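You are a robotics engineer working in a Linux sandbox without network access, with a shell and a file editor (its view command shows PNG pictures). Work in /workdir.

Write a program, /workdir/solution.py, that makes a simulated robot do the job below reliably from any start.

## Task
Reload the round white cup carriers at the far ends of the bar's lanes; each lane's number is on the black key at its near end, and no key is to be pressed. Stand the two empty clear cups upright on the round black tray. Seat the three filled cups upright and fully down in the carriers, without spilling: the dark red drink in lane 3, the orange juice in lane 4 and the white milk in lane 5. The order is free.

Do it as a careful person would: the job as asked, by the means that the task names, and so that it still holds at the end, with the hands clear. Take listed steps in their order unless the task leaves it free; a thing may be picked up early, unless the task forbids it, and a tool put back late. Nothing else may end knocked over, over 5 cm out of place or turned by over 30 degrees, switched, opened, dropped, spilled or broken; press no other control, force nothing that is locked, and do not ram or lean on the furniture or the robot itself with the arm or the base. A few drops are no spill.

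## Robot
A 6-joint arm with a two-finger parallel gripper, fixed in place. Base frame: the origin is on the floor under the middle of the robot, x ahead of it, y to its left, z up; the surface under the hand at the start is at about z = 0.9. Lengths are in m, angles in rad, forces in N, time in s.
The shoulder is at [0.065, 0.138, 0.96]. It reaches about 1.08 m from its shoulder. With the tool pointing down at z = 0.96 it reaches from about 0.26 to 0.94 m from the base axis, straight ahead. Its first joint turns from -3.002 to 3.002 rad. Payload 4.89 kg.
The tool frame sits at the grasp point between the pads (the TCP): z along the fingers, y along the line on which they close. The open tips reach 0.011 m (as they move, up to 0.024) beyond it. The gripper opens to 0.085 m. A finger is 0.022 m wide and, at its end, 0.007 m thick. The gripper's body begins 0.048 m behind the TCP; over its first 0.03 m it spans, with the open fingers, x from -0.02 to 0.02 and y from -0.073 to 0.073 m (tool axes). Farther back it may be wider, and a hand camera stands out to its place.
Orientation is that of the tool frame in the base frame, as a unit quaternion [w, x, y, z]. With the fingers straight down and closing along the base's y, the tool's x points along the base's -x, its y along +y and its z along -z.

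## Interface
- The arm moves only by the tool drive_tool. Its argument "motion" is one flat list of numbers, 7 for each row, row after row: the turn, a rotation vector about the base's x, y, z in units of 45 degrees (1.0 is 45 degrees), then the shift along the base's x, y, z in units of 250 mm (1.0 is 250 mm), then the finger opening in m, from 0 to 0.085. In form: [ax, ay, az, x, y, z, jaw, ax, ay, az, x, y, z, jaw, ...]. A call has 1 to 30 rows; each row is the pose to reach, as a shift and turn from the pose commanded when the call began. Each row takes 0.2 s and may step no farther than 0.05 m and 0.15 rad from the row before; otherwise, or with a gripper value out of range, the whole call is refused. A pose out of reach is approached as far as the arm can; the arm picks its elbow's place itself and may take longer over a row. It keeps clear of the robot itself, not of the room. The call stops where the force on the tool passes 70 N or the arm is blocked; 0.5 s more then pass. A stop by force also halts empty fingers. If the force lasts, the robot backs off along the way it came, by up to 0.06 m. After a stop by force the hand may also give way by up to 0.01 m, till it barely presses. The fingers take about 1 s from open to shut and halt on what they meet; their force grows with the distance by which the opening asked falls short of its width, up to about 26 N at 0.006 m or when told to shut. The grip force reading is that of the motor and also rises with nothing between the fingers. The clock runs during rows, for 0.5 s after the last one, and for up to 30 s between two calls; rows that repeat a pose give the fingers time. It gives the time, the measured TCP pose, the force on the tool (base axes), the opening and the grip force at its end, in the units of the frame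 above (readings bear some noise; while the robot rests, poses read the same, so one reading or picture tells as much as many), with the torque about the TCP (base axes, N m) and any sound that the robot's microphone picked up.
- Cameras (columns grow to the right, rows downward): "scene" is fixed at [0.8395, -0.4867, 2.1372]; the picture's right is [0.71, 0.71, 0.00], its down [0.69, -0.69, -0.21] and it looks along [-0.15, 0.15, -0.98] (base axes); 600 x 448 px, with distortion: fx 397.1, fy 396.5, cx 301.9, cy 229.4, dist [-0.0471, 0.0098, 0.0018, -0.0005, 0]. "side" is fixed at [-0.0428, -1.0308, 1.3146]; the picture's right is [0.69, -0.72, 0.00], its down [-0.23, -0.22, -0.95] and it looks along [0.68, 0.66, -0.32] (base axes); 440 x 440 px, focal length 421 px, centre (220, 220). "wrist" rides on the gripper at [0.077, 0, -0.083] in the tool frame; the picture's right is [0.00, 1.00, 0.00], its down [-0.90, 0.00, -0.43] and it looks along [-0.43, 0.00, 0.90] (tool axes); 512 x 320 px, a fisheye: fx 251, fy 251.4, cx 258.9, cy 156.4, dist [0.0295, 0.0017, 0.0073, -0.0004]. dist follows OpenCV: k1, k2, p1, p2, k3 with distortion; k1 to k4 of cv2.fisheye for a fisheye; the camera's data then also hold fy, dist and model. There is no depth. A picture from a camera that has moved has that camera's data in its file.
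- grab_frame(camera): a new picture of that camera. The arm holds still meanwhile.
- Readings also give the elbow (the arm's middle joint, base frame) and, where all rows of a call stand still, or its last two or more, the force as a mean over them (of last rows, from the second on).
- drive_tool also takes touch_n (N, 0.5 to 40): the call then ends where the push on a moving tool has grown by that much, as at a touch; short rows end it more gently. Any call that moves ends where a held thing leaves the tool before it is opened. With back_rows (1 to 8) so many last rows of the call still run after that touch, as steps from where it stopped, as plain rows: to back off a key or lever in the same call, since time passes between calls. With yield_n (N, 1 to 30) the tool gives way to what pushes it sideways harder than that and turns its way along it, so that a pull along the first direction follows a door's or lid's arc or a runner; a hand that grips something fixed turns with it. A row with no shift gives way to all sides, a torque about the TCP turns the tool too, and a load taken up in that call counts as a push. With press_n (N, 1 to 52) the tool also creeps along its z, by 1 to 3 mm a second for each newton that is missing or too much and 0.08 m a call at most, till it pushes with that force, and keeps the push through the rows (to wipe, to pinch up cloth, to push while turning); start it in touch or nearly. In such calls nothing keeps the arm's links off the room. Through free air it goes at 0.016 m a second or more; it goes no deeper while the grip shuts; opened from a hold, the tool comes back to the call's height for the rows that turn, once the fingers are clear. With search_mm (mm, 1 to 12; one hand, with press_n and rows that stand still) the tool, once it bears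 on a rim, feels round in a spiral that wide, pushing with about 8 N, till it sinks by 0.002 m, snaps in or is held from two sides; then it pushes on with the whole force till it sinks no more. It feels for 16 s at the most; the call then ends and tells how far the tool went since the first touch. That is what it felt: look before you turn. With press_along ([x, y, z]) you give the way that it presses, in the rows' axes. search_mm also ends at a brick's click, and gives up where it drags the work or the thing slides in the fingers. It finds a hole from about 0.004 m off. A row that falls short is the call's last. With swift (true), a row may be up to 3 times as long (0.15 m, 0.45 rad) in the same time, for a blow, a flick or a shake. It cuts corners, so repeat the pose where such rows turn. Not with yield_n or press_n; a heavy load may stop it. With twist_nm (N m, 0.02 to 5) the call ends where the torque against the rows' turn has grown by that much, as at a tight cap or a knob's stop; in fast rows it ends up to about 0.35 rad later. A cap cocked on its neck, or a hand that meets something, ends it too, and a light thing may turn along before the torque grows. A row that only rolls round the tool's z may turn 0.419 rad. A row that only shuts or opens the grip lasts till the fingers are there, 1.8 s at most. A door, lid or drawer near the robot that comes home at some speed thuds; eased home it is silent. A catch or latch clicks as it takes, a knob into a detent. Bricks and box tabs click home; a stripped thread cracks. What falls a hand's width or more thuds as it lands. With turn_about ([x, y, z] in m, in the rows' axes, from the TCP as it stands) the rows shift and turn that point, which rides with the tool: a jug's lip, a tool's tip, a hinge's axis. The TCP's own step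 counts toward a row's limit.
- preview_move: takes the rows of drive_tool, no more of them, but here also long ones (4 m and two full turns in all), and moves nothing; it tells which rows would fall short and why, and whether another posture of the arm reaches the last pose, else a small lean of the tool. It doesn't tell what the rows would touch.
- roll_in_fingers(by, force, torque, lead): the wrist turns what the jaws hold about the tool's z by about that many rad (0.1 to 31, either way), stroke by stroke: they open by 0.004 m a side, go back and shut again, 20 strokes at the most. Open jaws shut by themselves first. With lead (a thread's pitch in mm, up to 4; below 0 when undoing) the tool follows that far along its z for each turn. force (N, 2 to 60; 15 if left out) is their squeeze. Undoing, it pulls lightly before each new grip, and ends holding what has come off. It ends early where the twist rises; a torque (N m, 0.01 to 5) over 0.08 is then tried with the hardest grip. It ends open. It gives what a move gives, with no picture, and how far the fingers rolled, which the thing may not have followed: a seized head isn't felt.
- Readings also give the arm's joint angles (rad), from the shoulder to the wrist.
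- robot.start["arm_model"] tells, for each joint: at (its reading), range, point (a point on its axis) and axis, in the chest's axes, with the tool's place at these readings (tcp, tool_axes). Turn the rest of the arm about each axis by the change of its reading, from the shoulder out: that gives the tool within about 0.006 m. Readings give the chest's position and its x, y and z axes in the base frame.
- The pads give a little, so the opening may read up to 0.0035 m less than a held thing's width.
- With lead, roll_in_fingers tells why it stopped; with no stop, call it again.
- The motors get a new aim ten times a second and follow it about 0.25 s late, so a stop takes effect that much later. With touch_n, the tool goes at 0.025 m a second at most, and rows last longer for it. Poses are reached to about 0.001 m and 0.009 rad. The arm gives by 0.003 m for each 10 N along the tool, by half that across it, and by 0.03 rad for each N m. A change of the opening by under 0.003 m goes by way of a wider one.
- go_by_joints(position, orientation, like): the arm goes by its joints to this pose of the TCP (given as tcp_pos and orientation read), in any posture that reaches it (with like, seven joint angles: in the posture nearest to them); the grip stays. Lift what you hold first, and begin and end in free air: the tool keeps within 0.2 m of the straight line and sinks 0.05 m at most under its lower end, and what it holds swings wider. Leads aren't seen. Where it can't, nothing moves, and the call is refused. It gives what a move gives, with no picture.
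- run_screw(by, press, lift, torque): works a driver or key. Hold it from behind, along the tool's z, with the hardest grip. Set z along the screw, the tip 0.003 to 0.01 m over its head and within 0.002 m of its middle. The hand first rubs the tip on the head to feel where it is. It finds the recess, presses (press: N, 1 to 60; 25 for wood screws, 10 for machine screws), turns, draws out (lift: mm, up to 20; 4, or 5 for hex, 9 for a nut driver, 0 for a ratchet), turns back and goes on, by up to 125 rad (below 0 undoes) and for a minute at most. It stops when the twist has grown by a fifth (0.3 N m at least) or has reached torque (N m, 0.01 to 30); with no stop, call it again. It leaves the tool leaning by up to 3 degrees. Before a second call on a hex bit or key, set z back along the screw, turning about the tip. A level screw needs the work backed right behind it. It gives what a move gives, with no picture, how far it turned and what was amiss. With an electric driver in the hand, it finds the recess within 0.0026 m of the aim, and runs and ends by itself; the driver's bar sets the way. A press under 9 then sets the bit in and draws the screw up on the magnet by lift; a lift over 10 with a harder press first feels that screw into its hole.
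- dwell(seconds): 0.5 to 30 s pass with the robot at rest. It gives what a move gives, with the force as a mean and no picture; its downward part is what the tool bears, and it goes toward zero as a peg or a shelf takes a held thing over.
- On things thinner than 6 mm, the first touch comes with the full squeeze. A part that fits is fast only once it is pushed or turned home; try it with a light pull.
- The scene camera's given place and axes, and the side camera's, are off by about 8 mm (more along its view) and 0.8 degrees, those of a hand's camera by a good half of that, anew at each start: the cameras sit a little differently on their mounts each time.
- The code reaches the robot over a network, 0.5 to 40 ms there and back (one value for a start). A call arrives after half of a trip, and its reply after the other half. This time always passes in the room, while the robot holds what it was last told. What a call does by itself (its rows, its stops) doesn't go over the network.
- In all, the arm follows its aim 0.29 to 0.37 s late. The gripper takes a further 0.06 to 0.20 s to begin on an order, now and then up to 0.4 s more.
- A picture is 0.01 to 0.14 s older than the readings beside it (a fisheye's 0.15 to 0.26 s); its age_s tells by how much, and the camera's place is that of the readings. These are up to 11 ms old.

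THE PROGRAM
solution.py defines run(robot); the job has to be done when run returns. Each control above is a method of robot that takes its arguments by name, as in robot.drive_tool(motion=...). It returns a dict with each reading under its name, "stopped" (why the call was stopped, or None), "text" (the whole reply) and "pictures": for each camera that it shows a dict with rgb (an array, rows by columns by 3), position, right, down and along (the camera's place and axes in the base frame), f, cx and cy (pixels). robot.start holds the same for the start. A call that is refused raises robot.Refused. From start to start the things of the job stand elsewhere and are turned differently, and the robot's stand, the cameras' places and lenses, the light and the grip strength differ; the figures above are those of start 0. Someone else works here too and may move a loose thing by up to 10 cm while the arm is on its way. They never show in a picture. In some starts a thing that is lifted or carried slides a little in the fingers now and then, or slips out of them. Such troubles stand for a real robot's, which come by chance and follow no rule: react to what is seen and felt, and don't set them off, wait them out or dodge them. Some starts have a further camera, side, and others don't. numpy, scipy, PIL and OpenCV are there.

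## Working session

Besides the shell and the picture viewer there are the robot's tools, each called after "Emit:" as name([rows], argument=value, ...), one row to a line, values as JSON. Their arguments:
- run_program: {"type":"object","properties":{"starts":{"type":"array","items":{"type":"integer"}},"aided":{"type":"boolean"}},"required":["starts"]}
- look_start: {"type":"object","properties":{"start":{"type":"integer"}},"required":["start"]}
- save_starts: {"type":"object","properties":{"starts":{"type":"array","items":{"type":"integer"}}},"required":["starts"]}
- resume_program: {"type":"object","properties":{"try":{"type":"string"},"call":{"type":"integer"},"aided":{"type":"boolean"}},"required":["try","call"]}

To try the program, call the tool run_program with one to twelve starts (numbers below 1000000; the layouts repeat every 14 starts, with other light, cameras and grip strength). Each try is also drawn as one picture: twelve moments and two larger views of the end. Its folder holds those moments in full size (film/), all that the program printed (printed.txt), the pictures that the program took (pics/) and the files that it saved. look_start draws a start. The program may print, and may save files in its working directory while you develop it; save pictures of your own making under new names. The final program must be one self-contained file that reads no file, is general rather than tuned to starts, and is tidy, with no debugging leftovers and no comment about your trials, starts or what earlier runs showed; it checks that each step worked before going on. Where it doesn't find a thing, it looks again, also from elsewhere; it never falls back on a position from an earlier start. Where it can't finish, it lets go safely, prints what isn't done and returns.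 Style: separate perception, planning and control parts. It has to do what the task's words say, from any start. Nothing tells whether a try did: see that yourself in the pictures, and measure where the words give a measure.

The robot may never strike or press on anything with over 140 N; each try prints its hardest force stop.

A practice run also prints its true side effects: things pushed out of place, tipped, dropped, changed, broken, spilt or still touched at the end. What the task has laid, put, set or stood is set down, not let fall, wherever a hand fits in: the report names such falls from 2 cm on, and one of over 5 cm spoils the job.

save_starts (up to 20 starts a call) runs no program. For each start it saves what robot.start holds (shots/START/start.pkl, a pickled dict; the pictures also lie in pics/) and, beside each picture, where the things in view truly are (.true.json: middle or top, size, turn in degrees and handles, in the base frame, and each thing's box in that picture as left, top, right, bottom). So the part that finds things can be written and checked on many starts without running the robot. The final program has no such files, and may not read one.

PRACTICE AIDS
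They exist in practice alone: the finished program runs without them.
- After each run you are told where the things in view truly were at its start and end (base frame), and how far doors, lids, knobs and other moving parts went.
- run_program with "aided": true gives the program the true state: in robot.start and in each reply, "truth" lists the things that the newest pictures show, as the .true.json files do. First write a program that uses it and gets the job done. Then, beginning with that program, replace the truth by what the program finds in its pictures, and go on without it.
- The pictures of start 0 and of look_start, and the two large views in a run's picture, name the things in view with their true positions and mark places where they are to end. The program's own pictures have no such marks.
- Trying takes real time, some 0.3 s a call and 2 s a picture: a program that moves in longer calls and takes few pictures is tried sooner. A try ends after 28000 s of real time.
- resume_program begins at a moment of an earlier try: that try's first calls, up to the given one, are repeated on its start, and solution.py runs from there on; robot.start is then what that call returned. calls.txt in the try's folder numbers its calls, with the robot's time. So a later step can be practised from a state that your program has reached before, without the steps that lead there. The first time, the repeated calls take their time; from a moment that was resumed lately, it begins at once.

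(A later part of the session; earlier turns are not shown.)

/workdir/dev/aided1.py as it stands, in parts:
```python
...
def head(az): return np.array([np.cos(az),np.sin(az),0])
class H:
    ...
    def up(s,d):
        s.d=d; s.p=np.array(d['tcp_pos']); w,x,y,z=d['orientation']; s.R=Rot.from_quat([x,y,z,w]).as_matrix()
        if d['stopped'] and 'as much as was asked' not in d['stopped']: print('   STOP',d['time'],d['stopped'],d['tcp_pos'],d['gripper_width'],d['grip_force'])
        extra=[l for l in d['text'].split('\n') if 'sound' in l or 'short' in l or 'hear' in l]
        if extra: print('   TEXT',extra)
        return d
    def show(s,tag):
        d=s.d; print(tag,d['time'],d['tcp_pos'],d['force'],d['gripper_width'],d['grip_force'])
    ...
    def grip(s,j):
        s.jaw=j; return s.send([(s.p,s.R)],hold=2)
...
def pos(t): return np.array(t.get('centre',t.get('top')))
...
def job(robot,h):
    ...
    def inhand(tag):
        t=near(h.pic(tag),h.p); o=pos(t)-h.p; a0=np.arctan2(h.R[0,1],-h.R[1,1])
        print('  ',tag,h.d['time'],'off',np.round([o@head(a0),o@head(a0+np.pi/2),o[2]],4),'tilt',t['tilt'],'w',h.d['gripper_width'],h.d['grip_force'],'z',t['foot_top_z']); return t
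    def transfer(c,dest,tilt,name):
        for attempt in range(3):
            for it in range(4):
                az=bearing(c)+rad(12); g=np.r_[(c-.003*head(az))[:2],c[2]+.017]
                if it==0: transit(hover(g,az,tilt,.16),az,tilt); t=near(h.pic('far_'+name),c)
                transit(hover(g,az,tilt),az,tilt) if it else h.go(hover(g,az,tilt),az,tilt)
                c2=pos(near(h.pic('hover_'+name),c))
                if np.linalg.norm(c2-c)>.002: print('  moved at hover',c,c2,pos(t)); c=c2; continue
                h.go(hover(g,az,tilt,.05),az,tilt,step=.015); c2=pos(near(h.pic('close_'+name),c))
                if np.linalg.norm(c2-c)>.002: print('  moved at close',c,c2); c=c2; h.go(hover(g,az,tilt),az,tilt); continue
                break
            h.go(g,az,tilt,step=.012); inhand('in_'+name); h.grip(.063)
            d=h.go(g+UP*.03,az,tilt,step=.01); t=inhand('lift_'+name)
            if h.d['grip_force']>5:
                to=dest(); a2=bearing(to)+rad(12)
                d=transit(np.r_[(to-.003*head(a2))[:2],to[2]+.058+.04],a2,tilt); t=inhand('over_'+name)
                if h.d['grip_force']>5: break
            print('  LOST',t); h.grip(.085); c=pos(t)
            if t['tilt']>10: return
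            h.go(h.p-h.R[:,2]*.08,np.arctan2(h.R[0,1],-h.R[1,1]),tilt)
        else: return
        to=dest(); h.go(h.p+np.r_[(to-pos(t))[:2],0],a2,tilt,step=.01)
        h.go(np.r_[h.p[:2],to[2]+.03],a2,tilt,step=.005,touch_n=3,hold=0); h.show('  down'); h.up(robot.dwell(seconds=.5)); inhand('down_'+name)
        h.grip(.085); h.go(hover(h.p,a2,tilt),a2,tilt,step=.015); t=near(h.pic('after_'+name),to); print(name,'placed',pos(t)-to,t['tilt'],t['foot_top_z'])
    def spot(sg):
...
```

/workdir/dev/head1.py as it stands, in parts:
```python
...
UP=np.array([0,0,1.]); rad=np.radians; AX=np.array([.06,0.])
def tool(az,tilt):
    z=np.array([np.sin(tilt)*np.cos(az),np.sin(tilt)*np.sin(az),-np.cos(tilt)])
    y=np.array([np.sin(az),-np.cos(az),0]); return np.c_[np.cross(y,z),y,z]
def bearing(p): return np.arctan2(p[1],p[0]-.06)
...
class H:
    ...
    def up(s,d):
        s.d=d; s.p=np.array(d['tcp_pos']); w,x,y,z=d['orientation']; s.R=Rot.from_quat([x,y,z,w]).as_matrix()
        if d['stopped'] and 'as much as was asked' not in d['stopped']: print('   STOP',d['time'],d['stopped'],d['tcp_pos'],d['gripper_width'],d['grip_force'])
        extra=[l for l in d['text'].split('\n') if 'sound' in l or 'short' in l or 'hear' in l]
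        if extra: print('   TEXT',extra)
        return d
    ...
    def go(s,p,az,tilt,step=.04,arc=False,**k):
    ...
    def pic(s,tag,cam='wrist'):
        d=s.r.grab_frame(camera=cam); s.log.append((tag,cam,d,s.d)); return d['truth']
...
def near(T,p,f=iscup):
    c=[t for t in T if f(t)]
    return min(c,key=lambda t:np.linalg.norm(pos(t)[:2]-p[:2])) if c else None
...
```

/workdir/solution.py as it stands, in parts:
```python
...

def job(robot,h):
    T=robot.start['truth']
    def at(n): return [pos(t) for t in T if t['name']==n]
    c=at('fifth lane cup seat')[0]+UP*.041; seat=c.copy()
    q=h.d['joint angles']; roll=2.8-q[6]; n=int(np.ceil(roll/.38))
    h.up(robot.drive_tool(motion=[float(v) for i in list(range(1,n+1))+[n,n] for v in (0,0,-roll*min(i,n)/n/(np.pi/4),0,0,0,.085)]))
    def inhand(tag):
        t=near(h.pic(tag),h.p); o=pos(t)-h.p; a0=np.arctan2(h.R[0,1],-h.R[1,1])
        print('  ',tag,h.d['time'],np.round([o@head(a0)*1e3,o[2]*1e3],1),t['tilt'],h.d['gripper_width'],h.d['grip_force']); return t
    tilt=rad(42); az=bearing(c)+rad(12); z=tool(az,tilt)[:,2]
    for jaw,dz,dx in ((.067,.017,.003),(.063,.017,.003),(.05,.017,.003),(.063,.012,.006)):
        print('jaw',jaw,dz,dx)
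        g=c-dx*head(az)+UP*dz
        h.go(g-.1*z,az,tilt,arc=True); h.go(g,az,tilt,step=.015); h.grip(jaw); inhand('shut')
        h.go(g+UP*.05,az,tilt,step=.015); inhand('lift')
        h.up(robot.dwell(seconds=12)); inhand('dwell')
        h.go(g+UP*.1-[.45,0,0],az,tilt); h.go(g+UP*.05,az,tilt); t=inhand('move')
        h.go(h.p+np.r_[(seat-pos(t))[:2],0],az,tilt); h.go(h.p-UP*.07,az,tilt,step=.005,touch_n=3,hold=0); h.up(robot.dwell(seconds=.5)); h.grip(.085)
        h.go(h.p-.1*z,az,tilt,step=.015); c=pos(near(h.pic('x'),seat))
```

Emit:
run_program(starts=[3,7], aided=true)

```text
start 3: the program ran to its end; ended at 163 s after 69 calls; force stops 0; side effects: cup spare broken; picture: runs/004_start3/film.png
truly, at the start (base frame, m): plastic cup middle [1.005, 0.22, 0.937], turned -90.0 degrees; round tray middle [0.462, -0.624, 0.912], turned -21.0 degrees; plastic cup middle [1.012, -0.05, 0.937], turned -90.0 degrees; cup of red drink middle [0.577, -0.27, 0.941], turned 102.0 degrees; third lane cup seat top [0.995, 0.476, 0.896], turned -90.0 degrees; plastic cup middle [0.883, -0.515, 0.941], turned -14.0 degrees; fourth lane cup seat top [1.005, 0.22, 0.896], turned -90.0 degrees; plastic cup middle [0.924, -0.304, 0.941], turned 158.0 degrees; fifth lane cup seat top [1.012, -0.05, 0.896], turned -90.0 degrees; fourth lane key middle [0.345, 0.155, 0.904], slid to -0.0 (shut 0.0, open 0.003); fifth lane key middle [0.345, -0.135, 0.904], slid to -0.0 (shut 0.0, open 0.003)
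truly, at the end (base frame, m): plastic cup middle [1.005, 0.22, 0.937], turned -90.0 degrees; round tray middle [0.462, -0.624, 0.912], turned -21.0 degrees; plastic cup middle [1.01, -0.052, 0.937], turned -85.0 degrees; cup of red drink middle [0.577, -0.27, 0.941], turned 102.0 degrees; third lane cup seat top [0.995, 0.476, 0.896], turned -90.0 degrees; plastic cup middle [0.883, -0.515, 0.941], turned -14.0 degrees; fourth lane cup seat top [1.005, 0.22, 0.896], turned -90.0 degrees; plastic cup middle [0.924, -0.304, 0.941], turned 158.0 degrees; fifth lane cup seat top [1.012, -0.05, 0.896], turned -90.0 degrees; fifth cup carrier middle [1.012, -0.05, 0.868], slid to 0.0 (shut 0.0, open 0.605); fourth cup carrier middle [1.005, 0.22, 0.868], slid to 0.0 (shut 0.0, open 0.599)
truly, parts that move: fourth lane key slides from 0 (shut) to 3 (open) mm: -0 at the start, -0 to -0 on the way, -0 at the end; fifth lane key slides from 0 (shut) to 3 (open) mm: -0 at the start, -0 to -0 on the way, -0 at the end; fifth cup carrier slides from 0 (shut) to 605 (open) mm: 0 at the start, 0 to 0 on the way, 0 at the end; fourth cup carrier slides from 0 (shut) to 599 (open) mm: 0 at the start, 0 to 0 on the way, 0 at the end
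jaw 0.067 0.017 0.003
   shut 11.4 [  4.5 -17.5] 0 0.0704 8.9
   lift 13.7 [  3.8 -17.7] 0 0.0704 8.6
   dwell 26.2 [  3.8 -17.6] 0 0.0699 8.4
   move 34.0 [  4.6 -17.8] 0 0.0699 8.4
jaw 0.063 0.017 0.003
   shut 50.8 [  4.5 -18.1] 0 0.0675 13.4
   lift 53.1 [  5.4 -17.2] 1 0.0668 10.9
   dwell 65.6 [  5.4 -17.2] 1 0.0668 11.0
   move 73.3 [  5.  -17.7] 2 0.0668 11.2
jaw 0.05 0.017 0.003
   TEXT ['heard: crack']
   shut 90.8 [  6.  -19.3] 0 0.0556 20.9
   lift 93.1 [  6.  -19.8] 2 0.0547 19.4
   dwell 105.6 [  6.  -19.7] 2 0.0547 19.6
   move 113.3 [  7.6 -16. ] 5 0.0544 15.9
jaw 0.063 0.012 0.006
   shut 130.2 [  7.3 -11.5] 0 0.0625 0.1
   lift 132.5 [  5.2 -64.2] 0 0.0625 0.0
   dwell 145.1 [  5.2 -64.1] 0 0.0625 0.1
   move 152.8 [  3.6 -59.7] 0 0.0625 0.0

start 7: the program ran to its end; ended at 167 s after 69 calls; force stops 0; side effects: cup spare broken; picture: runs/004_start7/film.png
truly, at the start (base frame, m): plastic cup middle [1.005, 0.02, 0.937], turned -90.0 degrees; round tray middle [0.475, -0.564, 0.912], turned -19.0 degrees; plastic cup middle [1.012, -0.25, 0.937], turned -90.0 degrees; cup of red drink middle [0.75, -0.423, 0.941], turned -90.0 degrees; third lane cup seat top [0.995, 0.276, 0.896], turned -90.0 degrees; plastic cup middle [0.768, -0.69, 0.941], turned 21.0 degrees; fourth lane cup seat top [1.005, 0.02, 0.896], turned -90.0 degrees; plastic cup middle [0.938, -0.483, 0.941], turned 47.0 degrees; fifth lane cup seat top [1.012, -0.25, 0.896], turned -90.0 degrees; third lane key middle [0.345, 0.239, 0.904], slid to -0.0 (shut 0.0, open 0.003); fourth lane key middle [0.345, -0.045, 0.904], slid to -0.0 (shut 0.0, open 0.003); second lane key middle [0.345, 0.513, 0.904], slid to -0.0 (shut 0.0, open 0.003)
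truly, at the end (base frame, m): plastic cup middle [1.005, 0.02, 0.937], turned -90.0 degrees; round tray middle [0.475, -0.564, 0.912], turned -19.0 degrees; plastic cup middle [1.011, -0.248, 0.937], turned -91.0 degrees; cup of red drink middle [0.75, -0.423, 0.941], turned -90.0 degrees; third lane cup seat top [0.995, 0.276, 0.896], turned -90.0 degrees; plastic cup middle [0.768, -0.69, 0.941], turned 21.0 degrees; fourth lane cup seat top [1.005, 0.02, 0.896], turned -90.0 degrees; plastic cup middle [0.938, -0.483, 0.941], turned 47.0 degrees; fifth lane cup seat top [1.012, -0.25, 0.896], turned -90.0 degrees; fifth cup carrier middle [1.012, -0.25, 0.868], slid to 0.0 (shut 0.0, open 0.605); fourth cup carrier middle [1.005, 0.02, 0.868], slid to 0.0 (shut 0.0, open 0.599)
truly, parts that move: third lane key slides from 0 (shut) to 3 (open) mm: -0 at the start, -0 to -0 on the way, -0 at the end; fourth lane key slides from 0 (shut) to 3 (open) mm: -0 at the start, -0 to -0 on the way, -0 at the end; second lane key slides from 0 (shut) to 3 (open) mm: -0 at the start, -0 to -0 on the way, -0 at the end; fifth cup carrier slides from 0 (shut) to 605 (open) mm: 0 at the start, 0 to 0 on the way, 0 at the end; fourth cup carrier slides from 0 (shut) to 599 (open) mm: 0 at the start, 0 to 0 on the way, 0 at the end; fifth lane key slides from 0 (shut) to 3 (open) mm: -0 at the start, -0 to -0 on the way, -0 at the end
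jaw 0.067 0.017 0.003
   shut 12.6 [  3.8 -16.3] 0 0.0707 7.3
   lift 14.9 [  3.1 -16.6] 0 0.0702 7.3
   dwell 27.5 [  3.1 -16.5] 0 0.0702 6.8
   move 35.3 [  2.9 -16.9] 0 0.0702 7.5
jaw 0.063 0.017 0.003
   shut 53.4 [  2.6 -19.9] 0 0.0684 14.0
   lift 55.7 [  2.7 -20.1] 1 0.0684 13.5
   dwell 68.2 [  2.7 -20.1] 1 0.0684 14.0
   move 76.1 [  2.8 -20.1] 1 0.0684 13.4
jaw 0.05 0.017 0.003
   TEXT ['heard: crack']
   shut 93.0 [  5.  -19.4] 0 0.0608 22.1
   lift 95.3 [  5.5 -19.6] 1 0.0596 19.5
   dwell 107.9 [  5.5 -19.6] 1 0.0596 18.8
   move 115.7 [  6.  -20.4] 0 0.0596 19.0
jaw 0.063 0.012 0.006
   shut 132.6 [  5.6 -11.9] 0 0.0633 0.0
   lift 134.9 [  5.5 -16.7] 0 0.0633 0.1
   dwell 147.5 [  5.5 -16.7] 0 0.0633 0.1
   move 155.3 [  5.2 -17. ] 1 0.0638 0.3
```

```bash
cd /workdir && head -c 600 runs/003_start9/printed.txt; echo; sed -n '36,46p' runs/003_start9/calls.txt | cut -c1-260; python3 - <<'E'
import pickle
st,log=pickle.load(open('runs/003_start9/log.pkl','rb'))
for tag,cam,d,r in log:
    if tag in('after_e5','down_e5','key5','over_e5'): print(tag,r['text'])
E
ls runs/003_start9/film
```

```text
   TEXT ['out of reach, approached as far as the arm can: row 18 (row 18: joint 3 at its end (1 is at the shoulder); short by 0.009 m and 0.017 rad)']
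   in_e5 44.5 off [ 0.0031  0.0005 -0.0176] tilt 0 w 0.0852 0.1 z [0.895, 0.978]
   lift_e5 49.1 off [ 0.0045  0.0002 -0.0192] tilt 0 w 0.0672 12.9 z [0.921, 1.004]
   over_e5 58.7 off [ 0.0045  0.0007 -0.0164] tilt 1 w 0.0669 11.2 z [0.946, 1.03]
  down 63.5 [0.4537, -0.2989, 0.9616] [0.9, 0.3, 0.9] 0.0669 11.1
   down_e5 64.5 off [ 0.0048 -0.0001 -0.016 ] tilt 0 w 0.0669 10.7 z [0.905, 0.987]
   STOP 68.9 stopped in row 9: the arm was blocked;
36 56.4 s drive_tool
37 58.7 s drive_tool
38 58.7 s grab_frame
39 58.8 s grab_frame
40 60.5 s drive_tool
41 63.5 s drive_tool
42 64.5 s dwell
43 64.5 s grab_frame
44 66.6 s drive_tool
45 68.9 s drive_tool
46 69.0 s grab_frame
key5 time: 27.6
tcp_pos: [0.3334, -0.0956, 0.9619]
orientation: [0.0, 0.991, -0.132, 0.004]
force: [0.4, -0.6, 0.6]
mean force: [-0.02, -0.01, -0.21]
wrist_torque: [-0.01, 0.05, 0.06]
gripper_width: 0.0852
grip_force: 0.1
joint angles: [-0.822, -0.538, 0.0, 2.423, 1.89, 1.566, 2.585]
elbow: [-0.0833, 0.1649, 1.3247]
joints allow a turn about the tool's z of: [0.349, -5.585]
chest position: [0.0002, -0.0001, 0.9599]
chest axes: [[1.0, 0.0, 0.0], [0.0, 1.0, 0.0], [0.0, 0.0, 1.0]]
over_e5 time: 58.7
tcp_pos: [0.4546, -0.3007, 1.0044]
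orientation: [0.077, 0.911, -0.203, 0.35]
force: [0.1, -0.7, 0.3]
mean force: [0.1, 0.12, -0.24]
wrist_torque: [-0.03, 0.01, 0.03]
gripper_width: 0.0669
grip_force: 11.2
joint angles: [-1.159, -0.171, 0.0, 2.435, 2.857, 1.11, 2.564]
elbow: [0.0377, 0.0697, 1.3791]
joints allow a turn about the tool's z of: [0.349, -5.585]
chest position: [0.0002, -0.0001, 0.9599]
chest axes: [[1.0, 0.0, 0.0], [0.0, 1.0, 0.0], [0.0, 0.0, 1.0]]
down_e5 time: 64.5
tcp_pos: [0.4537, -0.2989, 0.962]
orientation: [0.077, 0.911, -0.203, 0.35]
force: [-0.7, -0.5, -0.7]
mean force: [0.13, -0.05, -0.2]
wrist_torque: [-0.02, 0.0, -0.01]
gripper_width: 0.0669
grip_force: 10.7
joint angles: [-1.161, -0.065, 0.0, 2.499, 3.028, 1.11, 2.562]
elbow: [0.0571, 0.0286, 1.3852]
chest position: [0.0002, -0.0001, 0.9599]
chest axes: [[1.0, 0.0, 0.0], [0.0, 1.0, 0.0], [0.0, 0.0, 1.0]]
after_e5 time: 68.9
tcp_pos: [0.4029, -0.2744, 1.0249]
orientation: [0.078, 0.91, -0.203, 0.353]
force: [-0.3, 0.8, 0.2]
wrist_torque: [-0.02, -0.01, 0.0]
gripper_width: 0.0852
grip_force: 0.1
joint angles: [-1.302, -0.429, 0.0, 2.517, 2.623, 1.031, 2.429]
elbow: [0.0212, 0.1716, 1.3491]
joints allow a turn about the tool's z of: [0.524, -5.411]
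the upper arm leant on something, up to 34 N
chest position: [-0.0003, 0.0, 0.9599]
chest axes: [[1.0, 0.0, 0.0006], [0.0, 1.0, -0.0001], [-0.0006, 0.0001, 1.0]]
hardest press of base, trunk or arm so far: 31 N
stops so far: 1
stopped in row 9: the arm was blocked; the commanded pose is now the measured one
00_0s.png
01_12s.png
02_40s.png
03_56s.png
04_76s.png
05_90s.png
06_112s.png
07_134s.png
08_167s.png
09_201s.png
10_251s.png
11_270s.png
```

View /workdir/runs/003_start9/film.png

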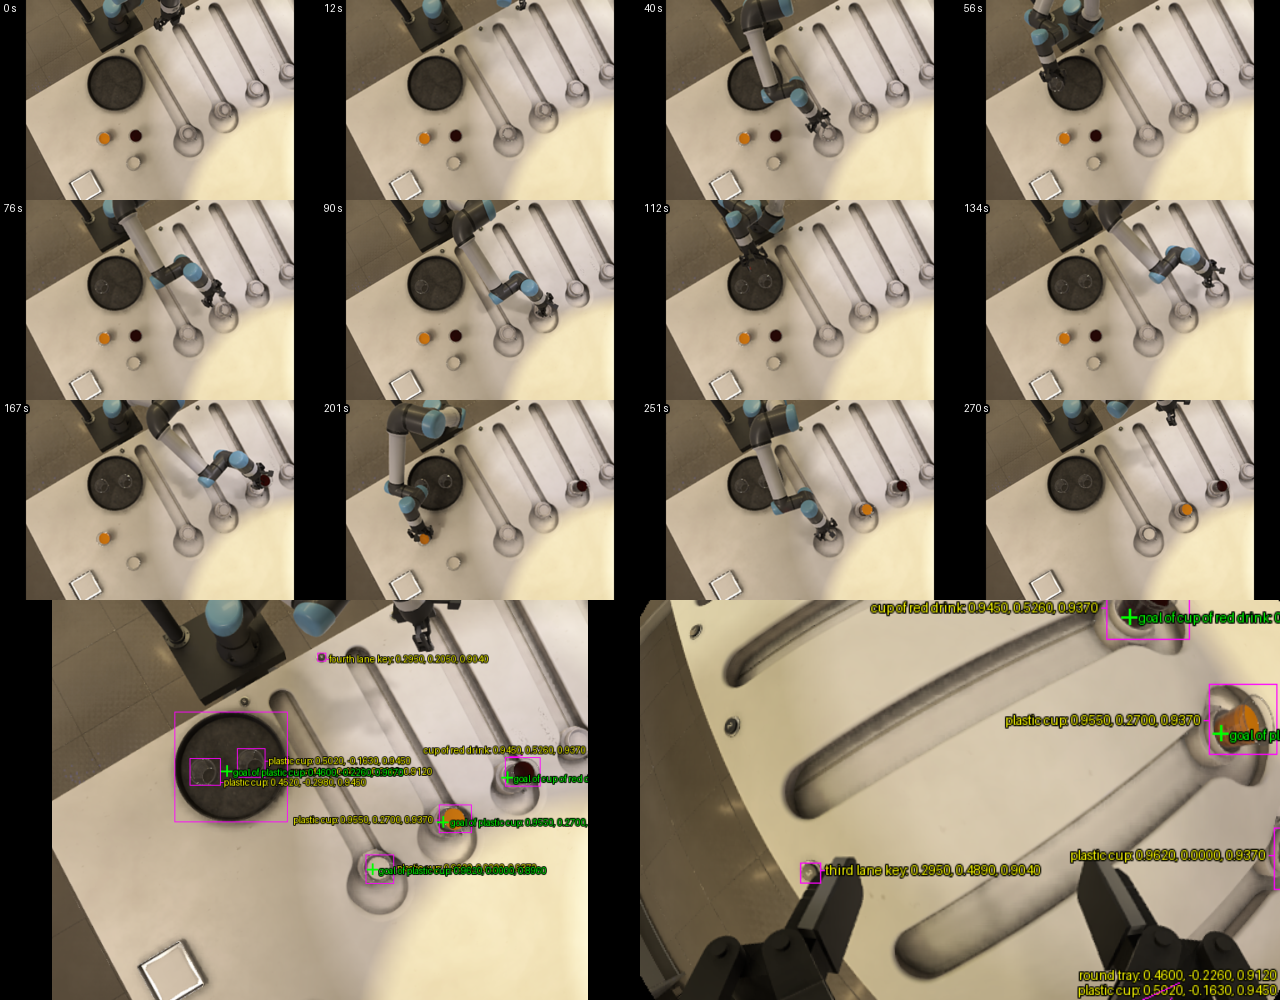

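```bash
cd /workdir && python3 - <<'E'
s=open('dev/aided1.py').read()
s=s.replace("h.grip(.063)","h.grip(.067)").replace("h.d['grip_force']>5","h.d['grip_force']>2")
s=s.replace("""        print('  ',tag,h.d['time'],'off',np.round([o@head(a0),o@head(a0+np.pi/2),o[2]],4),'tilt',t['tilt'],'w',h.d['gripper_width'],h.d['grip_force'],'z',t['foot_top_z']); return t""",
"""        v=np.round(np.array([o@head(a0),o@head(a0+np.pi/2),o[2]])*1e3,1); odd=np.abs(v-[3,0,-17.5]).max()>2.5 or t['tilt']>1
        print('  ',tag,h.d['time'],v,'tilt',t['tilt'],'w',h.d['gripper_width'],h.d['grip_force'],'z',t['foot_top_z'],file=None if odd else open('more.txt','a')); return t""")
s=s.replace("h.show('  down'); ","").replace("print(name,'placed',pos(t)-to,t['tilt'],t['foot_top_z'])","print(name,np.round((pos(t)-to)*1e3),t['tilt'])")
s=s.replace("if 'sound' in l or 'short' in l or 'hear' in l","if 'leant' in l or 'hear' in l")
open('dev/aided1.py','w').write(s); open('solution.py','w').write(s)
E
cat > dev/cam.py <<'E'
import numpy as np, cv2, pickle
class Cam:
    def __init__(s,p):
        s.rgb=p['rgb']; s.o=np.array(p['position'],float); s.A=np.array([p['right'],p['down'],p['along']],float)
        s.f=np.array([p['f'],p.get('fy',p['f'])]); s.c=np.array([p['cx'],p['cy']]); s.model=p.get('model'); s.k=np.array(p.get('dist',[0]*5))
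    def project(s,P):
        v=(np.asarray(P)-s.o)@s.A.T; k=s.k
        if s.model=='fisheye':
            r=np.hypot(v[...,0],v[...,1])+1e-12; t=np.arctan2(r,v[...,2]); t2=t*t
            d=v[...,:2]*(t*(1+t2*(k[0]+t2*(k[1]+t2*(k[2]+t2*k[3]))))/r)[...,None]
        else:
            x,y=v[...,0]/v[...,2],v[...,1]/v[...,2]; r2=x*x+y*y; g=1+r2*(k[0]+r2*(k[1]+r2*k[4]))
            d=np.stack([x*g+2*k[2]*x*y+k[3]*(r2+2*x*x),y*g+k[2]*(r2+2*y*y)+2*k[3]*x*y],-1)
        return d*s.f+s.c
    def sample(s,P,img=None):
        uv=s.project(P).astype(np.float32)
        return cv2.remap(s.rgb if img is None else img,uv[...,0],uv[...,1],cv2.INTER_CUBIC)
def top(c,x0,x1,y0,y1,res,z):
    X,Y=np.meshgrid(np.arange(x1,x0,-res),np.arange(y1,y0,-res),indexing='ij')
    return c.sample(np.stack([X,Y,np.full_like(X,z)],-1))
E
python3 - <<'E'
import sys; sys.path.insert(0,'/workdir/dev')
from cam import *
ims=[]
for s in (9,6,4,11):
    c=Cam(pickle.load(open(f'/workdir/shots/{s}/start.pkl','rb'))['pictures']['scene'])
    im=top(c,0.1,1.25,-1.1,1.2,.003,.9)[:,:,::-1].copy()
    for x in (.25,.3): im[int((1.25-x)/.003),::6]=(0,0,255)
    ims.append(im)
cv2.imwrite('/workdir/view/a.png',np.vstack([np.hstack(ims[:2]),np.hstack(ims[2:])]))
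E
```

```text
(no output)
```

View /workdir/view/a.png

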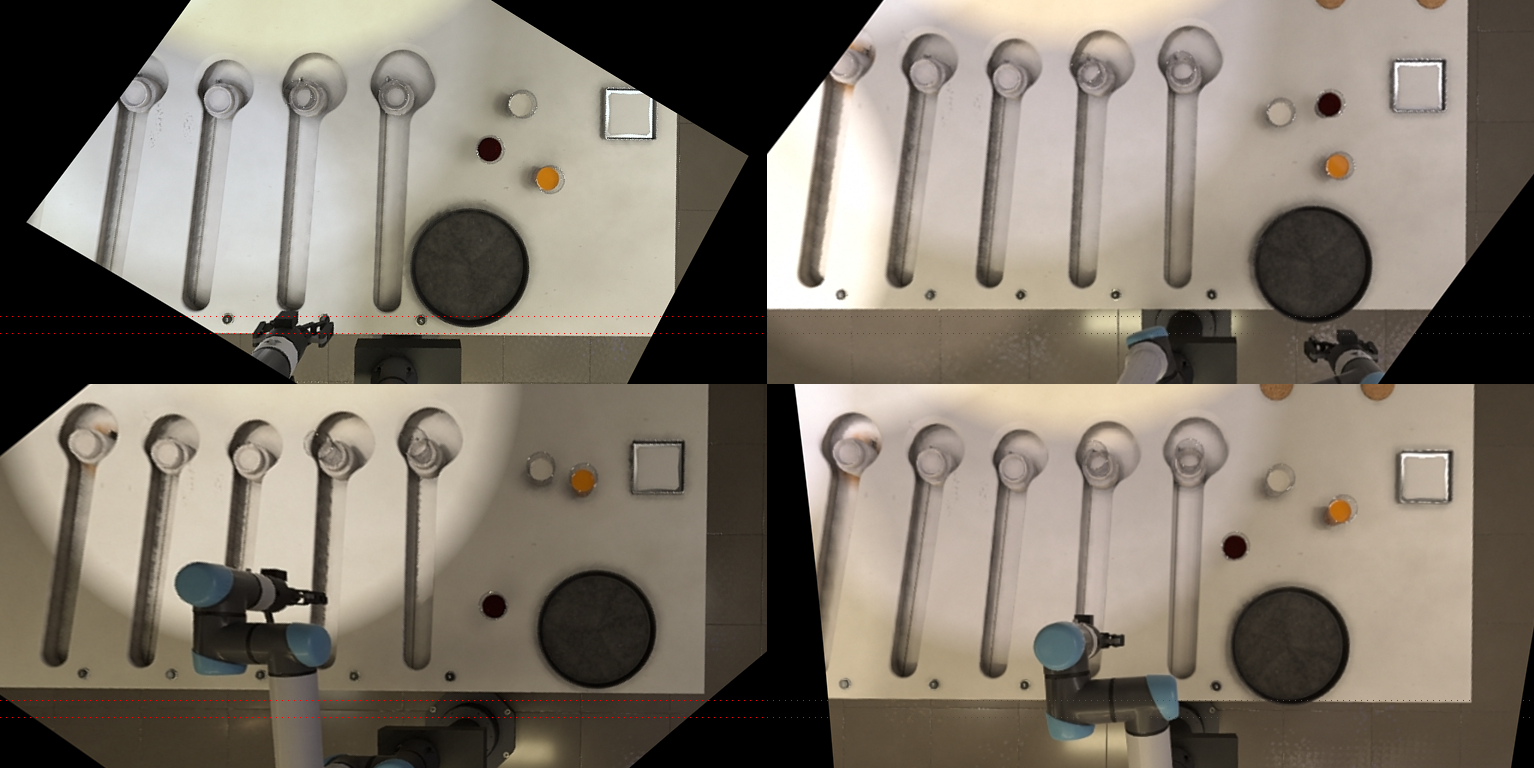

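Emit:
run_program(starts=[1,4,5,8,10,11], aided=true)

```text
start 1: the program ran to its end; ended at 268 s after 167 calls; force stops 0; side effects: none; picture: runs/005_start1/film.png
truly, at the start (base frame, m): plastic cup middle [1.005, 0.02, 0.937], turned -90.0 degrees; round tray middle [0.465, -0.635, 0.912], turned 87.0 degrees; plastic cup middle [1.012, -0.25, 0.937], turned -90.0 degrees; cup of red drink middle [0.75, -0.339, 0.941], turned -90.0 degrees; third lane cup seat top [0.995, 0.276, 0.896], turned -90.0 degrees; plastic cup middle [0.816, -0.556, 0.941], turned -67.0 degrees; fourth lane cup seat top [1.005, 0.02, 0.896], turned -90.0 degrees; plastic cup middle [0.973, -0.509, 0.941], turned -158.0 degrees; fifth lane cup seat top [1.012, -0.25, 0.896], turned -90.0 degrees; fourth lane key middle [0.345, -0.045, 0.904], slid to -0.0 (shut 0.0, open 0.003)
truly, at the end (base frame, m): plastic cup middle [0.529, -0.598, 0.945], turned -143.0 degrees; round tray middle [0.465, -0.635, 0.912], turned 87.0 degrees; plastic cup middle [0.429, -0.7, 0.945], turned -137.0 degrees; cup of red drink middle [0.994, 0.276, 0.937], turned -47.0 degrees; third lane cup seat top [0.995, 0.276, 0.896], turned -90.0 degrees; plastic cup middle [1.007, 0.021, 0.937], turned -30.0 degrees; fourth lane cup seat top [1.005, 0.02, 0.896], turned -90.0 degrees; plastic cup middle [1.012, -0.25, 0.937], turned -143.0 degrees; fifth lane cup seat top [1.012, -0.25, 0.896], turned -90.0 degrees; second lane key middle [0.345, 0.513, 0.904], slid to -0.0 (shut 0.0, open 0.003); third lane key middle [0.345, 0.239, 0.904], slid to -0.0 (shut 0.0, open 0.003)
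truly, parts that move: fourth lane key slides from 0 (shut) to 3 (open) mm: -0 at the start, -0 to -0 on the way, -0 at the end; second lane key slides from 0 (shut) to 3 (open) mm: -0 at the start, -0 to -0 on the way, -0 at the end; third lane key slides from 0 (shut) to 3 (open) mm: -0 at the start, -0 to -0 on the way, -0 at the end; first lane key slides from 0 (shut) to 3 (open) mm: -0 at the start, -0 to -0 on the way, -0 at the end; fifth lane key slides from 0 (shut) to 3 (open) mm: -0 at the start, -0 to -0 on the way, -0 at the end; fifth cup carrier slides from 0 (shut) to 605 (open) mm: 0 at the start, 0 to 0 on the way, 0 at the end; fourth cup carrier slides from 0 (shut) to 599 (open) mm: 0 at the start, 0 to 0 on the way, 0 at the end; third cup carrier slides from 0 (shut) to 591 (open) mm: 0 at the start, 0 to 0 on the way, 0 at the end
   down_e5 65.2 [  3.4  -0.2 -14.3] tilt 0 w 0.0699 8.4 z [0.906, 0.989]
e5 [ 1. -0. 38.] 0
e4 [-1.  1. 38.] 0
f3 [-1.  0. 41.] 0
f4 [ 2.  1. 41.] 0
f5 [ 0.  0. 41.] 0

start 4: the program ran to its end; ended at 259 s after 159 calls; force stops 0; side effects: cup spare tipped; picture: runs/005_start4/film.png
truly, at the start (base frame, m): plastic cup middle [1.005, 0.22, 0.937], turned -90.0 degrees; round tray middle [0.49, -0.573, 0.912], turned 77.0 degrees; plastic cup middle [1.012, -0.05, 0.937], turned -90.0 degrees; cup of red drink middle [0.553, -0.277, 0.941], turned 33.0 degrees; third lane cup seat top [0.995, 0.476, 0.896], turned -90.0 degrees; plastic cup middle [0.912, -0.528, 0.941], turned 16.0 degrees; fourth lane cup seat top [1.005, 0.22, 0.896], turned -90.0 degrees; plastic cup middle [0.943, -0.409, 0.941], turned 14.0 degrees; fifth lane cup seat top [1.012, -0.05, 0.896], turned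 -90.0 degrees; fourth lane key middle [0.345, 0.155, 0.904], slid to -0.0 (shut 0.0, open 0.003); fifth lane key middle [0.345, -0.135, 0.904], slid to -0.0 (shut 0.0, open 0.003)
truly, at the end (base frame, m): plastic cup middle [0.554, -0.531, 0.945], turned -145.0 degrees; round tray middle [0.49, -0.573, 0.912], turned 77.0 degrees; plastic cup middle [0.523, -0.68, 0.937], turned -177.0 degrees; cup of red drink middle [0.996, 0.477, 0.937], turned 89.0 degrees; third lane cup seat top [0.995, 0.476, 0.896], turned -90.0 degrees; plastic cup middle [1.005, 0.219, 0.937], turned 58.0 degrees; fourth lane cup seat top [1.005, 0.22, 0.896], turned -90.0 degrees; plastic cup middle [1.014, -0.051, 0.937], turned 29.0 degrees; fifth lane cup seat top [1.012, -0.05, 0.896], turned -90.0 degrees; fourth lane key middle [0.345, 0.155, 0.904], slid to -0.0 (shut 0.0, open 0.003)
truly, parts that move: fourth lane key slides from 0 (shut) to 3 (open) mm: -0 at the start, -0 to -0 on the way, -0 at the end; fifth lane key slides from 0 (shut) to 3 (open) mm: -0 at the start, -0 to -0 on the way, -0 at the end; second lane key slides from 0 (shut) to 3 (open) mm: -0 at the start, -0 to -0 on the way, -0 at the end; third lane key slides from 0 (shut) to 3 (open) mm: -0 at the start, -0 to -0 on the way, -0 at the end; first lane key slides from 0 (shut) to 3 (open) mm: -0 at the start, -0 to -0 on the way, -0 at the end; bar power switch turns from 0 (shut) to 90 (open) degrees: 90 at the start, 90 to 90 on the way, 90 at the end; fifth cup carrier slides from 0 (shut) to 605 (open) mm: 0 at the start, 0 to 0 on the way, 0 at the end; fourth cup carrier slides from 0 (shut) to 599 (open) mm: 0 at the start, 0 to 0 on the way, 0 at the end
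   STOP 57.8 stopped in row 26: the held thing left the tool; the commanded pose is now the measured one [0.4566, -0.6385, 1.0664] 0.0664 0.1
   over_e5 57.8 [  76.    18.9 -129.4] tilt 83 w 0.0664 0.1 z [0.88, 0.994]
  LOST {'name': 'plastic cup', 'centre': [0.523, -0.68, 0.937], 'size': [0.077, 0.075, 0.082], 'yaw': -177.0, 'tilt': 83, 'foot_top_z': [0.88, 0.994]}
   over_e4 91.9 [  6.2  -0.3 -16.5] tilt 2 w 0.0691 7.0 z [0.947, 1.032]
   down_e4 97.5 [  7.5  -0.2 -15.1] tilt 0 w 0.0691 6.9 z [0.906, 0.989]
e4 [ 2.  1. 38.] 0
f3 [ 1.  1. 41.] 0
   over_f5 201.5 [  6.1   0.2 -18.2] tilt 8 w 0.0691 8.2 z [0.927, 1.023]
   down_f5 206.8 [  5.7   0.5 -16.7] tilt 9 w 0.0681 7.7 z [0.894, 0.991]
f5 [ 2. -1. 41.] 0
   over_f4 240.8 [  5.4   0.7 -18.6] tilt 3 w 0.0694 10.8 z [0.932, 1.018]
   down_f4 246.3 [  5.3  -0.5 -18.8] tilt 3 w 0.0694 10.8 z [0.894, 0.981]
f4 [ 0. -1. 41.] 0

start 5: the program ran to its end; ended at 268 s after 170 calls; force stops 0; side effects: none; picture: runs/005_start5/film.png
truly, at the start (base frame, m): plastic cup middle [1.005, 0.22, 0.937], turned -90.0 degrees; round tray middle [0.46, -0.654, 0.912], turned 71.0 degrees; plastic cup middle [1.012, -0.05, 0.937], turned -90.0 degrees; cup of red drink middle [0.988, -0.376, 0.941], turned -35.0 degrees; third lane cup seat top [0.995, 0.476, 0.896], turned -90.0 degrees; plastic cup middle [0.783, -0.582, 0.941], turned -129.0 degrees; fourth lane cup seat top [1.005, 0.22, 0.896], turned -90.0 degrees; plastic cup middle [0.862, -0.379, 0.941], turned 84.0 degrees; fifth lane cup seat top [1.012, -0.05, 0.896], turned -90.0 degrees; fifth lane key middle [0.345, -0.135, 0.904], slid to -0.0 (shut 0.0, open 0.003)
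truly, at the end (base frame, m): plastic cup middle [0.528, -0.62, 0.945], turned -156.0 degrees; round tray middle [0.46, -0.654, 0.912], turned 71.0 degrees; plastic cup middle [0.42, -0.717, 0.945], turned -151.0 degrees; cup of red drink middle [0.995, 0.475, 0.937], turned 14.0 degrees; third lane cup seat top [0.995, 0.476, 0.896], turned -90.0 degrees; plastic cup middle [1.006, 0.22, 0.937], turned -77.0 degrees; fourth lane cup seat top [1.005, 0.22, 0.896], turned -90.0 degrees; plastic cup middle [1.011, -0.048, 0.937], turned 105.0 degrees; fifth lane cup seat top [1.012, -0.05, 0.896], turned -90.0 degrees; third lane key middle [0.345, 0.439, 0.904], slid to -0.0 (shut 0.0, open 0.003); fourth lane key middle [0.345, 0.155, 0.904], slid to -0.0 (shut 0.0, open 0.003)
truly, parts that move: fifth lane key slides from 0 (shut) to 3 (open) mm: -0 at the start, -0 to -0 on the way, -0 at the end; third lane key slides from 0 (shut) to 3 (open) mm: -0 at the start, -0 to -0 on the way, -0 at the end; second lane key slides from 0 (shut) to 3 (open) mm: -0 at the start, -0 to -0 on the way, -0 at the end; first lane key slides from 0 (shut) to 3 (open) mm: -0 at the start, -0 to -0 on the way, -0 at the end; fourth lane key slides from 0 (shut) to 3 (open) mm: -0 at the start, -0 to -0 on the way, -0 at the end; fifth cup carrier slides from 0 (shut) to 605 (open) mm: 0 at the start, 0 to 0 on the way, 0 at the end; fourth cup carrier slides from 0 (shut) to 599 (open) mm: 0 at the start, 0 to 0 on the way, 0 at the end; third cup carrier slides from 0 (shut) to 591 (open) mm: 0 at the start, 0 to 0 on the way, 0 at the end
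e5 [-1.  1. 38.] 0
e4 [ 2. -1. 38.] 0
f5 [-1.  2. 41.] 0
f4 [ 1.  0. 41.] 0
f3 [ 0. -1. 41.] 0

start 8: the program ran to its end; ended at 267 s after 169 calls; force stops 0; side effects: none; picture: runs/005_start8/film.png
truly, at the start (base frame, m): plastic cup middle [1.005, 0.07, 0.937], turned -90.0 degrees; round tray middle [0.463, -0.819, 0.912], turned -103.0 degrees; plastic cup middle [1.012, -0.2, 0.937], turned -90.0 degrees; cup of red drink middle [0.56, -0.457, 0.941], turned -81.0 degrees; third lane cup seat top [0.995, 0.326, 0.896], turned -90.0 degrees; plastic cup middle [0.865, -0.539, 0.941], turned 94.0 degrees; fourth lane cup seat top [1.005, 0.07, 0.896], turned -90.0 degrees; plastic cup middle [0.95, -0.427, 0.941], turned 39.0 degrees; fifth lane cup seat top [1.012, -0.2, 0.896], turned -90.0 degrees; fourth lane key middle [0.345, 0.005, 0.904], slid to -0.0 (shut 0.0, open 0.003); fifth lane key middle [0.345, -0.285, 0.904], slid to -0.0 (shut 0.0, open 0.003)
truly, at the end (base frame, m): plastic cup middle [0.532, -0.791, 0.945], turned -156.0 degrees; round tray middle [0.463, -0.819, 0.912], turned -103.0 degrees; plastic cup middle [0.42, -0.88, 0.945], turned -146.0 degrees; cup of red drink middle [0.995, 0.325, 0.937], turned -40.0 degrees; third lane cup seat top [0.995, 0.326, 0.896], turned -90.0 degrees; plastic cup middle [1.006, 0.07, 0.937], turned 135.0 degrees; fourth lane cup seat top [1.005, 0.07, 0.896], turned -90.0 degrees; plastic cup middle [1.012, -0.2, 0.939], turned 57.0 degrees; fifth lane cup seat top [1.012, -0.2, 0.896], turned -90.0 degrees; third lane key middle [0.345, 0.289, 0.904], slid to -0.0 (shut 0.0, open 0.003); second lane key middle [0.345, 0.563, 0.904], slid to -0.0 (shut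 0.0, open 0.003)
truly, parts that move: fourth lane key slides from 0 (shut) to 3 (open) mm: -0 at the start, -0 to -0 on the way, -0 at the end; fifth lane key slides from 0 (shut) to 3 (open) mm: -0 at the start, -0 to -0 on the way, -0 at the end; second lane key slides from 0 (shut) to 3 (open) mm: -0 at the start, -0 to -0 on the way, -0 at the end; third lane key slides from 0 (shut) to 3 (open) mm: -0 at the start, -0 to -0 on the way, -0 at the end; first lane key slides from 0 (shut) to 3 (open) mm: -0 at the start, -0 to -0 on the way, -0 at the end; fifth cup carrier slides from 0 (shut) to 605 (open) mm: 0 at the start, 0 to 0 on the way, 0 at the end; fourth cup carrier slides from 0 (shut) to 599 (open) mm: 0 at the start, 0 to 0 on the way, 0 at the end; third cup carrier slides from 0 (shut) to 591 (open) mm: 0 at the start, 0 to 0 on the way, 0 at the end
e5 [ 1. -1. 38.] 0
   over_e4 105.0 [  3.5   0.2 -17.8] tilt 2 w 0.07 7.8 z [0.944, 1.029]
   down_e4 110.5 [  5.3  -0.6 -14.9] tilt 0 w 0.0697 6.8 z [0.908, 0.99]
e4 [ 0. -1. 38.] 0
   over_f3 174.9 [ -1.   -0.2 -17.9] tilt 9 w 0.0705 10.6 z [0.927, 1.025]
   down_f3 180.0 [ -1.2   0.9 -17. ] tilt 10 w 0.0704 10.2 z [0.894, 0.994]
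f3 [ 1.  1. 46.] 12
   over_f4 213.8 [  5.    0.5 -17.9] tilt 3 w 0.0699 7.8 z [0.931, 1.019]
   down_f4 219.2 [  7.   -0.5 -17.1] tilt 0 w 0.0699 7.1 z [0.897, 0.98]
f4 [ 1.  0. 41.] 0
   over_f5 248.2 [  4.9   0.1 -17.8] tilt 7 w 0.0695 7.0 z [0.93, 1.024]
   down_f5 253.6 [  5.1   0.  -15.6] tilt 6 w 0.0695 6.0 z [0.895, 0.988]
f5 [ 0.  0. 43.] 6

start 10: the program ran to its end; ended at 278 s after 171 calls; force stops 0; side effects: none; picture: runs/005_start10/film.png
truly, at the start (base frame, m): plastic cup middle [1.005, 0.22, 0.937], turned -90.0 degrees; round tray middle [0.515, -0.772, 0.912], turned -180.0 degrees; plastic cup middle [1.012, -0.05, 0.937], turned -90.0 degrees; cup of red drink middle [0.88, -0.293, 0.941], turned 48.0 degrees; third lane cup seat top [0.995, 0.476, 0.896], turned -90.0 degrees; plastic cup middle [0.828, -0.588, 0.941], turned 177.0 degrees; fourth lane cup seat top [1.005, 0.22, 0.896], turned -90.0 degrees; plastic cup middle [0.876, -0.437, 0.941], turned 87.0 degrees; fifth lane cup seat top [1.012, -0.05, 0.896], turned -90.0 degrees; fifth lane key middle [0.345, -0.135, 0.904], slid to -0.0 (shut 0.0, open 0.003)
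truly, at the end (base frame, m): plastic cup middle [0.582, -0.737, 0.945], turned -159.0 degrees; round tray middle [0.515, -0.772, 0.912], turned -180.0 degrees; plastic cup middle [0.476, -0.833, 0.945], turned -151.0 degrees; cup of red drink middle [0.995, 0.477, 0.937], turned 96.0 degrees; third lane cup seat top [0.995, 0.476, 0.896], turned -90.0 degrees; plastic cup middle [1.004, 0.221, 0.937], turned -133.0 degrees; fourth lane cup seat top [1.005, 0.22, 0.896], turned -90.0 degrees; plastic cup middle [1.01, -0.05, 0.937], turned 112.0 degrees; fifth lane cup seat top [1.012, -0.05, 0.896], turned -90.0 degrees; third lane key middle [0.345, 0.439, 0.904], slid to -0.0 (shut 0.0, open 0.003); fourth lane key middle [0.345, 0.155, 0.904], slid to -0.0 (shut 0.0, open 0.003)
truly, parts that move: fifth lane key slides from 0 (shut) to 3 (open) mm: -0 at the start, -0 to -0 on the way, -0 at the end; second lane key slides from 0 (shut) to 3 (open) mm: -0 at the start, -0 to -0 on the way, -0 at the end; third lane key slides from 0 (shut) to 3 (open) mm: -0 at the start, -0 to -0 on the way, -0 at the end; first lane key slides from 0 (shut) to 3 (open) mm: -0 at the start, -0 to -0 on the way, -0 at the end; fourth lane key slides from 0 (shut) to 3 (open) mm: -0 at the start, -0 to -0 on the way, -0 at the end; fifth cup carrier slides from 0 (shut) to 605 (open) mm: 0 at the start, 0 to 0 on the way, 0 at the end; fourth cup carrier slides from 0 (shut) to 599 (open) mm: 0 at the start, 0 to 0 on the way, 0 at the end; third cup carrier slides from 0 (shut) to 591 (open) mm: 0 at the start, 0 to 0 on the way, 0 at the end
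e5 [ 1.  2. 38.] 0
e4 [ 0.  1. 38.] 0
f3 [ 0.  1. 41.] 0
f5 [-2.  0. 41.] 0
f4 [-1.  1. 41.] 0

start 11: the program ran to its end; ended at 251 s after 167 calls; force stops 0; side effects: none; picture: runs/005_start11/film.png
truly, at the start (base frame, m): plastic cup middle [1.005, 0.22, 0.937], turned -90.0 degrees; round tray middle [0.468, -0.35, 0.912], turned -4.0 degrees; plastic cup middle [1.012, -0.05, 0.937], turned -90.0 degrees; cup of red drink middle [0.75, -0.18, 0.941], turned -90.0 degrees; third lane cup seat top [0.995, 0.476, 0.896], turned -90.0 degrees; plastic cup middle [0.855, -0.48, 0.941], turned 118.0 degrees; fourth lane cup seat top [1.005, 0.22, 0.896], turned -90.0 degrees; plastic cup middle [0.94, -0.305, 0.941], turned 91.0 degrees; fifth lane cup seat top [1.012, -0.05, 0.896], turned -90.0 degrees; fourth lane key middle [0.345, 0.155, 0.904], slid to -0.0 (shut 0.0, open 0.003); third lane key middle [0.345, 0.439, 0.904], slid to -0.0 (shut 0.0, open 0.003)
truly, at the end (base frame, m): plastic cup middle [0.521, -0.296, 0.945], turned -133.0 degrees; round tray middle [0.468, -0.35, 0.912], turned -4.0 degrees; plastic cup middle [0.451, -0.422, 0.945], turned -130.0 degrees; cup of red drink middle [0.995, 0.477, 0.937], turned -47.0 degrees; third lane cup seat top [0.995, 0.476, 0.896], turned -90.0 degrees; plastic cup middle [1.004, 0.218, 0.937], turned 162.0 degrees; fourth lane cup seat top [1.005, 0.22, 0.896], turned -90.0 degrees; plastic cup middle [1.011, -0.05, 0.937], turned 106.0 degrees; fifth lane cup seat top [1.012, -0.05, 0.896], turned -90.0 degrees; fourth lane key middle [0.345, 0.155, 0.904], slid to -0.0 (shut 0.0, open 0.003)
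truly, parts that move: fourth lane key slides from 0 (shut) to 3 (open) mm: -0 at the start, -0 to -0 on the way, -0 at the end; third lane key slides from 0 (shut) to 3 (open) mm: -0 at the start, -0 to -0 on the way, -0 at the end; second lane key slides from 0 (shut) to 3 (open) mm: -0 at the start, -0 to -0 on the way, -0 at the end; first lane key slides from 0 (shut) to 3 (open) mm: -0 at the start, -0 to -0 on the way, -0 at the end; fifth lane key slides from 0 (shut) to 3 (open) mm: -0 at the start, -0 to -0 on the way, -0 at the end; fifth cup carrier slides from 0 (shut) to 605 (open) mm: 0 at the start, 0 to 0 on the way, 0 at the end; fourth cup carrier slides from 0 (shut) to 599 (open) mm: 0 at the start, 0 to 0 on the way, 0 at the end; third cup carrier slides from 0 (shut) to 591 (open) mm: 0 at the start, 0 to 0 on the way, 0 at the end
   over_e5 55.6 [  6.5  -0.4 -16.5] tilt 2 w 0.07 5.6 z [0.946, 1.032]
   down_e5 61.2 [  7.    0.5 -11.8] tilt 0 w 0.0691 4.2 z [0.909, 0.992]
e5 [-0.  1. 38.] 0
   over_e4 94.5 [  5.   -0.4 -16.5] tilt 2 w 0.0704 5.9 z [0.945, 1.032]
   down_e4 100.1 [  6.6  -0.5 -13.6] tilt 0 w 0.0704 4.9 z [0.907, 0.99]
e4 [ 1.  0. 38.] 0
f3 [ 0.  1. 41.] 0
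   over_f4 198.6 [  1.6  -0.9 -25.7] tilt 4 w 0.0713 11.2 z [0.924, 1.012]
   down_f4 203.6 [  1.2  -1.6 -25.1] tilt 4 w 0.0713 11.0 z [0.895, 0.983]
f4 [-1. -2. 41.] 0
f5 [-1.  0. 41.] 0
```

```bash
cd /workdir && python3 - <<'E'
head=open('dev/head1.py').read()
open('solution.py','w').write(head+'''
def job(robot,h):
    c=np.array([t['top'] for t in robot.start['truth'] if t['name']=='fifth lane cup seat'][0])+UP*.041; seat=c.copy()
    q=h.d['joint angles']; roll=2.8-q[6]; n=int(np.ceil(roll/.38))
    h.up(robot.drive_tool(motion=[float(v) for i in list(range(1,n+1))+[n,n] for v in (0,0,-roll*min(i,n)/n/(np.pi/4),0,0,0,.085)]))
    last=[None]
    def inhand(tag):
        t=near(h.pic(tag),h.p); o=pos(t)-h.p; a0=np.arctan2(h.R[0,1],-h.R[1,1]); v=np.array([o@head(a0)*1e3,o[2]*1e3,t['tilt']])
        if last[0] is None or np.abs(v-last[0]).max()>1.3: print('  ',tag,h.d['time'],np.round(v,1),h.d['gripper_width'],h.d['grip_force']); last[0]=v
        return t
    for jaw,dz,dx,tilt in ((.067,.017,.003,42),(.065,.015,.001,42),(.066,.017,.003,58)):
        print('jaw',jaw,dz,dx,tilt); last[0]=None
        tilt=rad(tilt); az=bearing(c)+rad(12); z=tool(az,tilt)[:,2]
        g=c-dx*head(az)+UP*dz
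        h.go(g-.1*z,az,tilt,arc=True); h.go(g,az,tilt,step=.015); h.grip(jaw); inhand('shut')
        h.go(g+UP*.03,az,tilt,step=.015); inhand('lift')
        for i,y in enumerate([1,2,3,2,1,2,3,2,1,2,3,2,1,0]):
            h.go(g+UP*.03-np.array([.03,.14,0])*y,az,tilt); t=inhand(f'hop{i}')
            if h.d['grip_force']<1: print('lost',t); return
        h.go(h.p+np.r_[(seat-pos(t))[:2],0],az,tilt); h.go(h.p-UP*.05,az,tilt,step=.005,touch_n=2,hold=0); h.up(robot.dwell(seconds=.5)); inhand('down'); h.grip(.085)
        h.go(h.p-.1*z,az,tilt,step=.015); c=pos(near(h.pic('x'),seat))
''')
s=open('solution.py').read().replace("np.array([.03,.14,0])*y","np.array([.12,0.02,0])*y")
open('solution.py','w').write(s)
E
```

```text
(no output)
```

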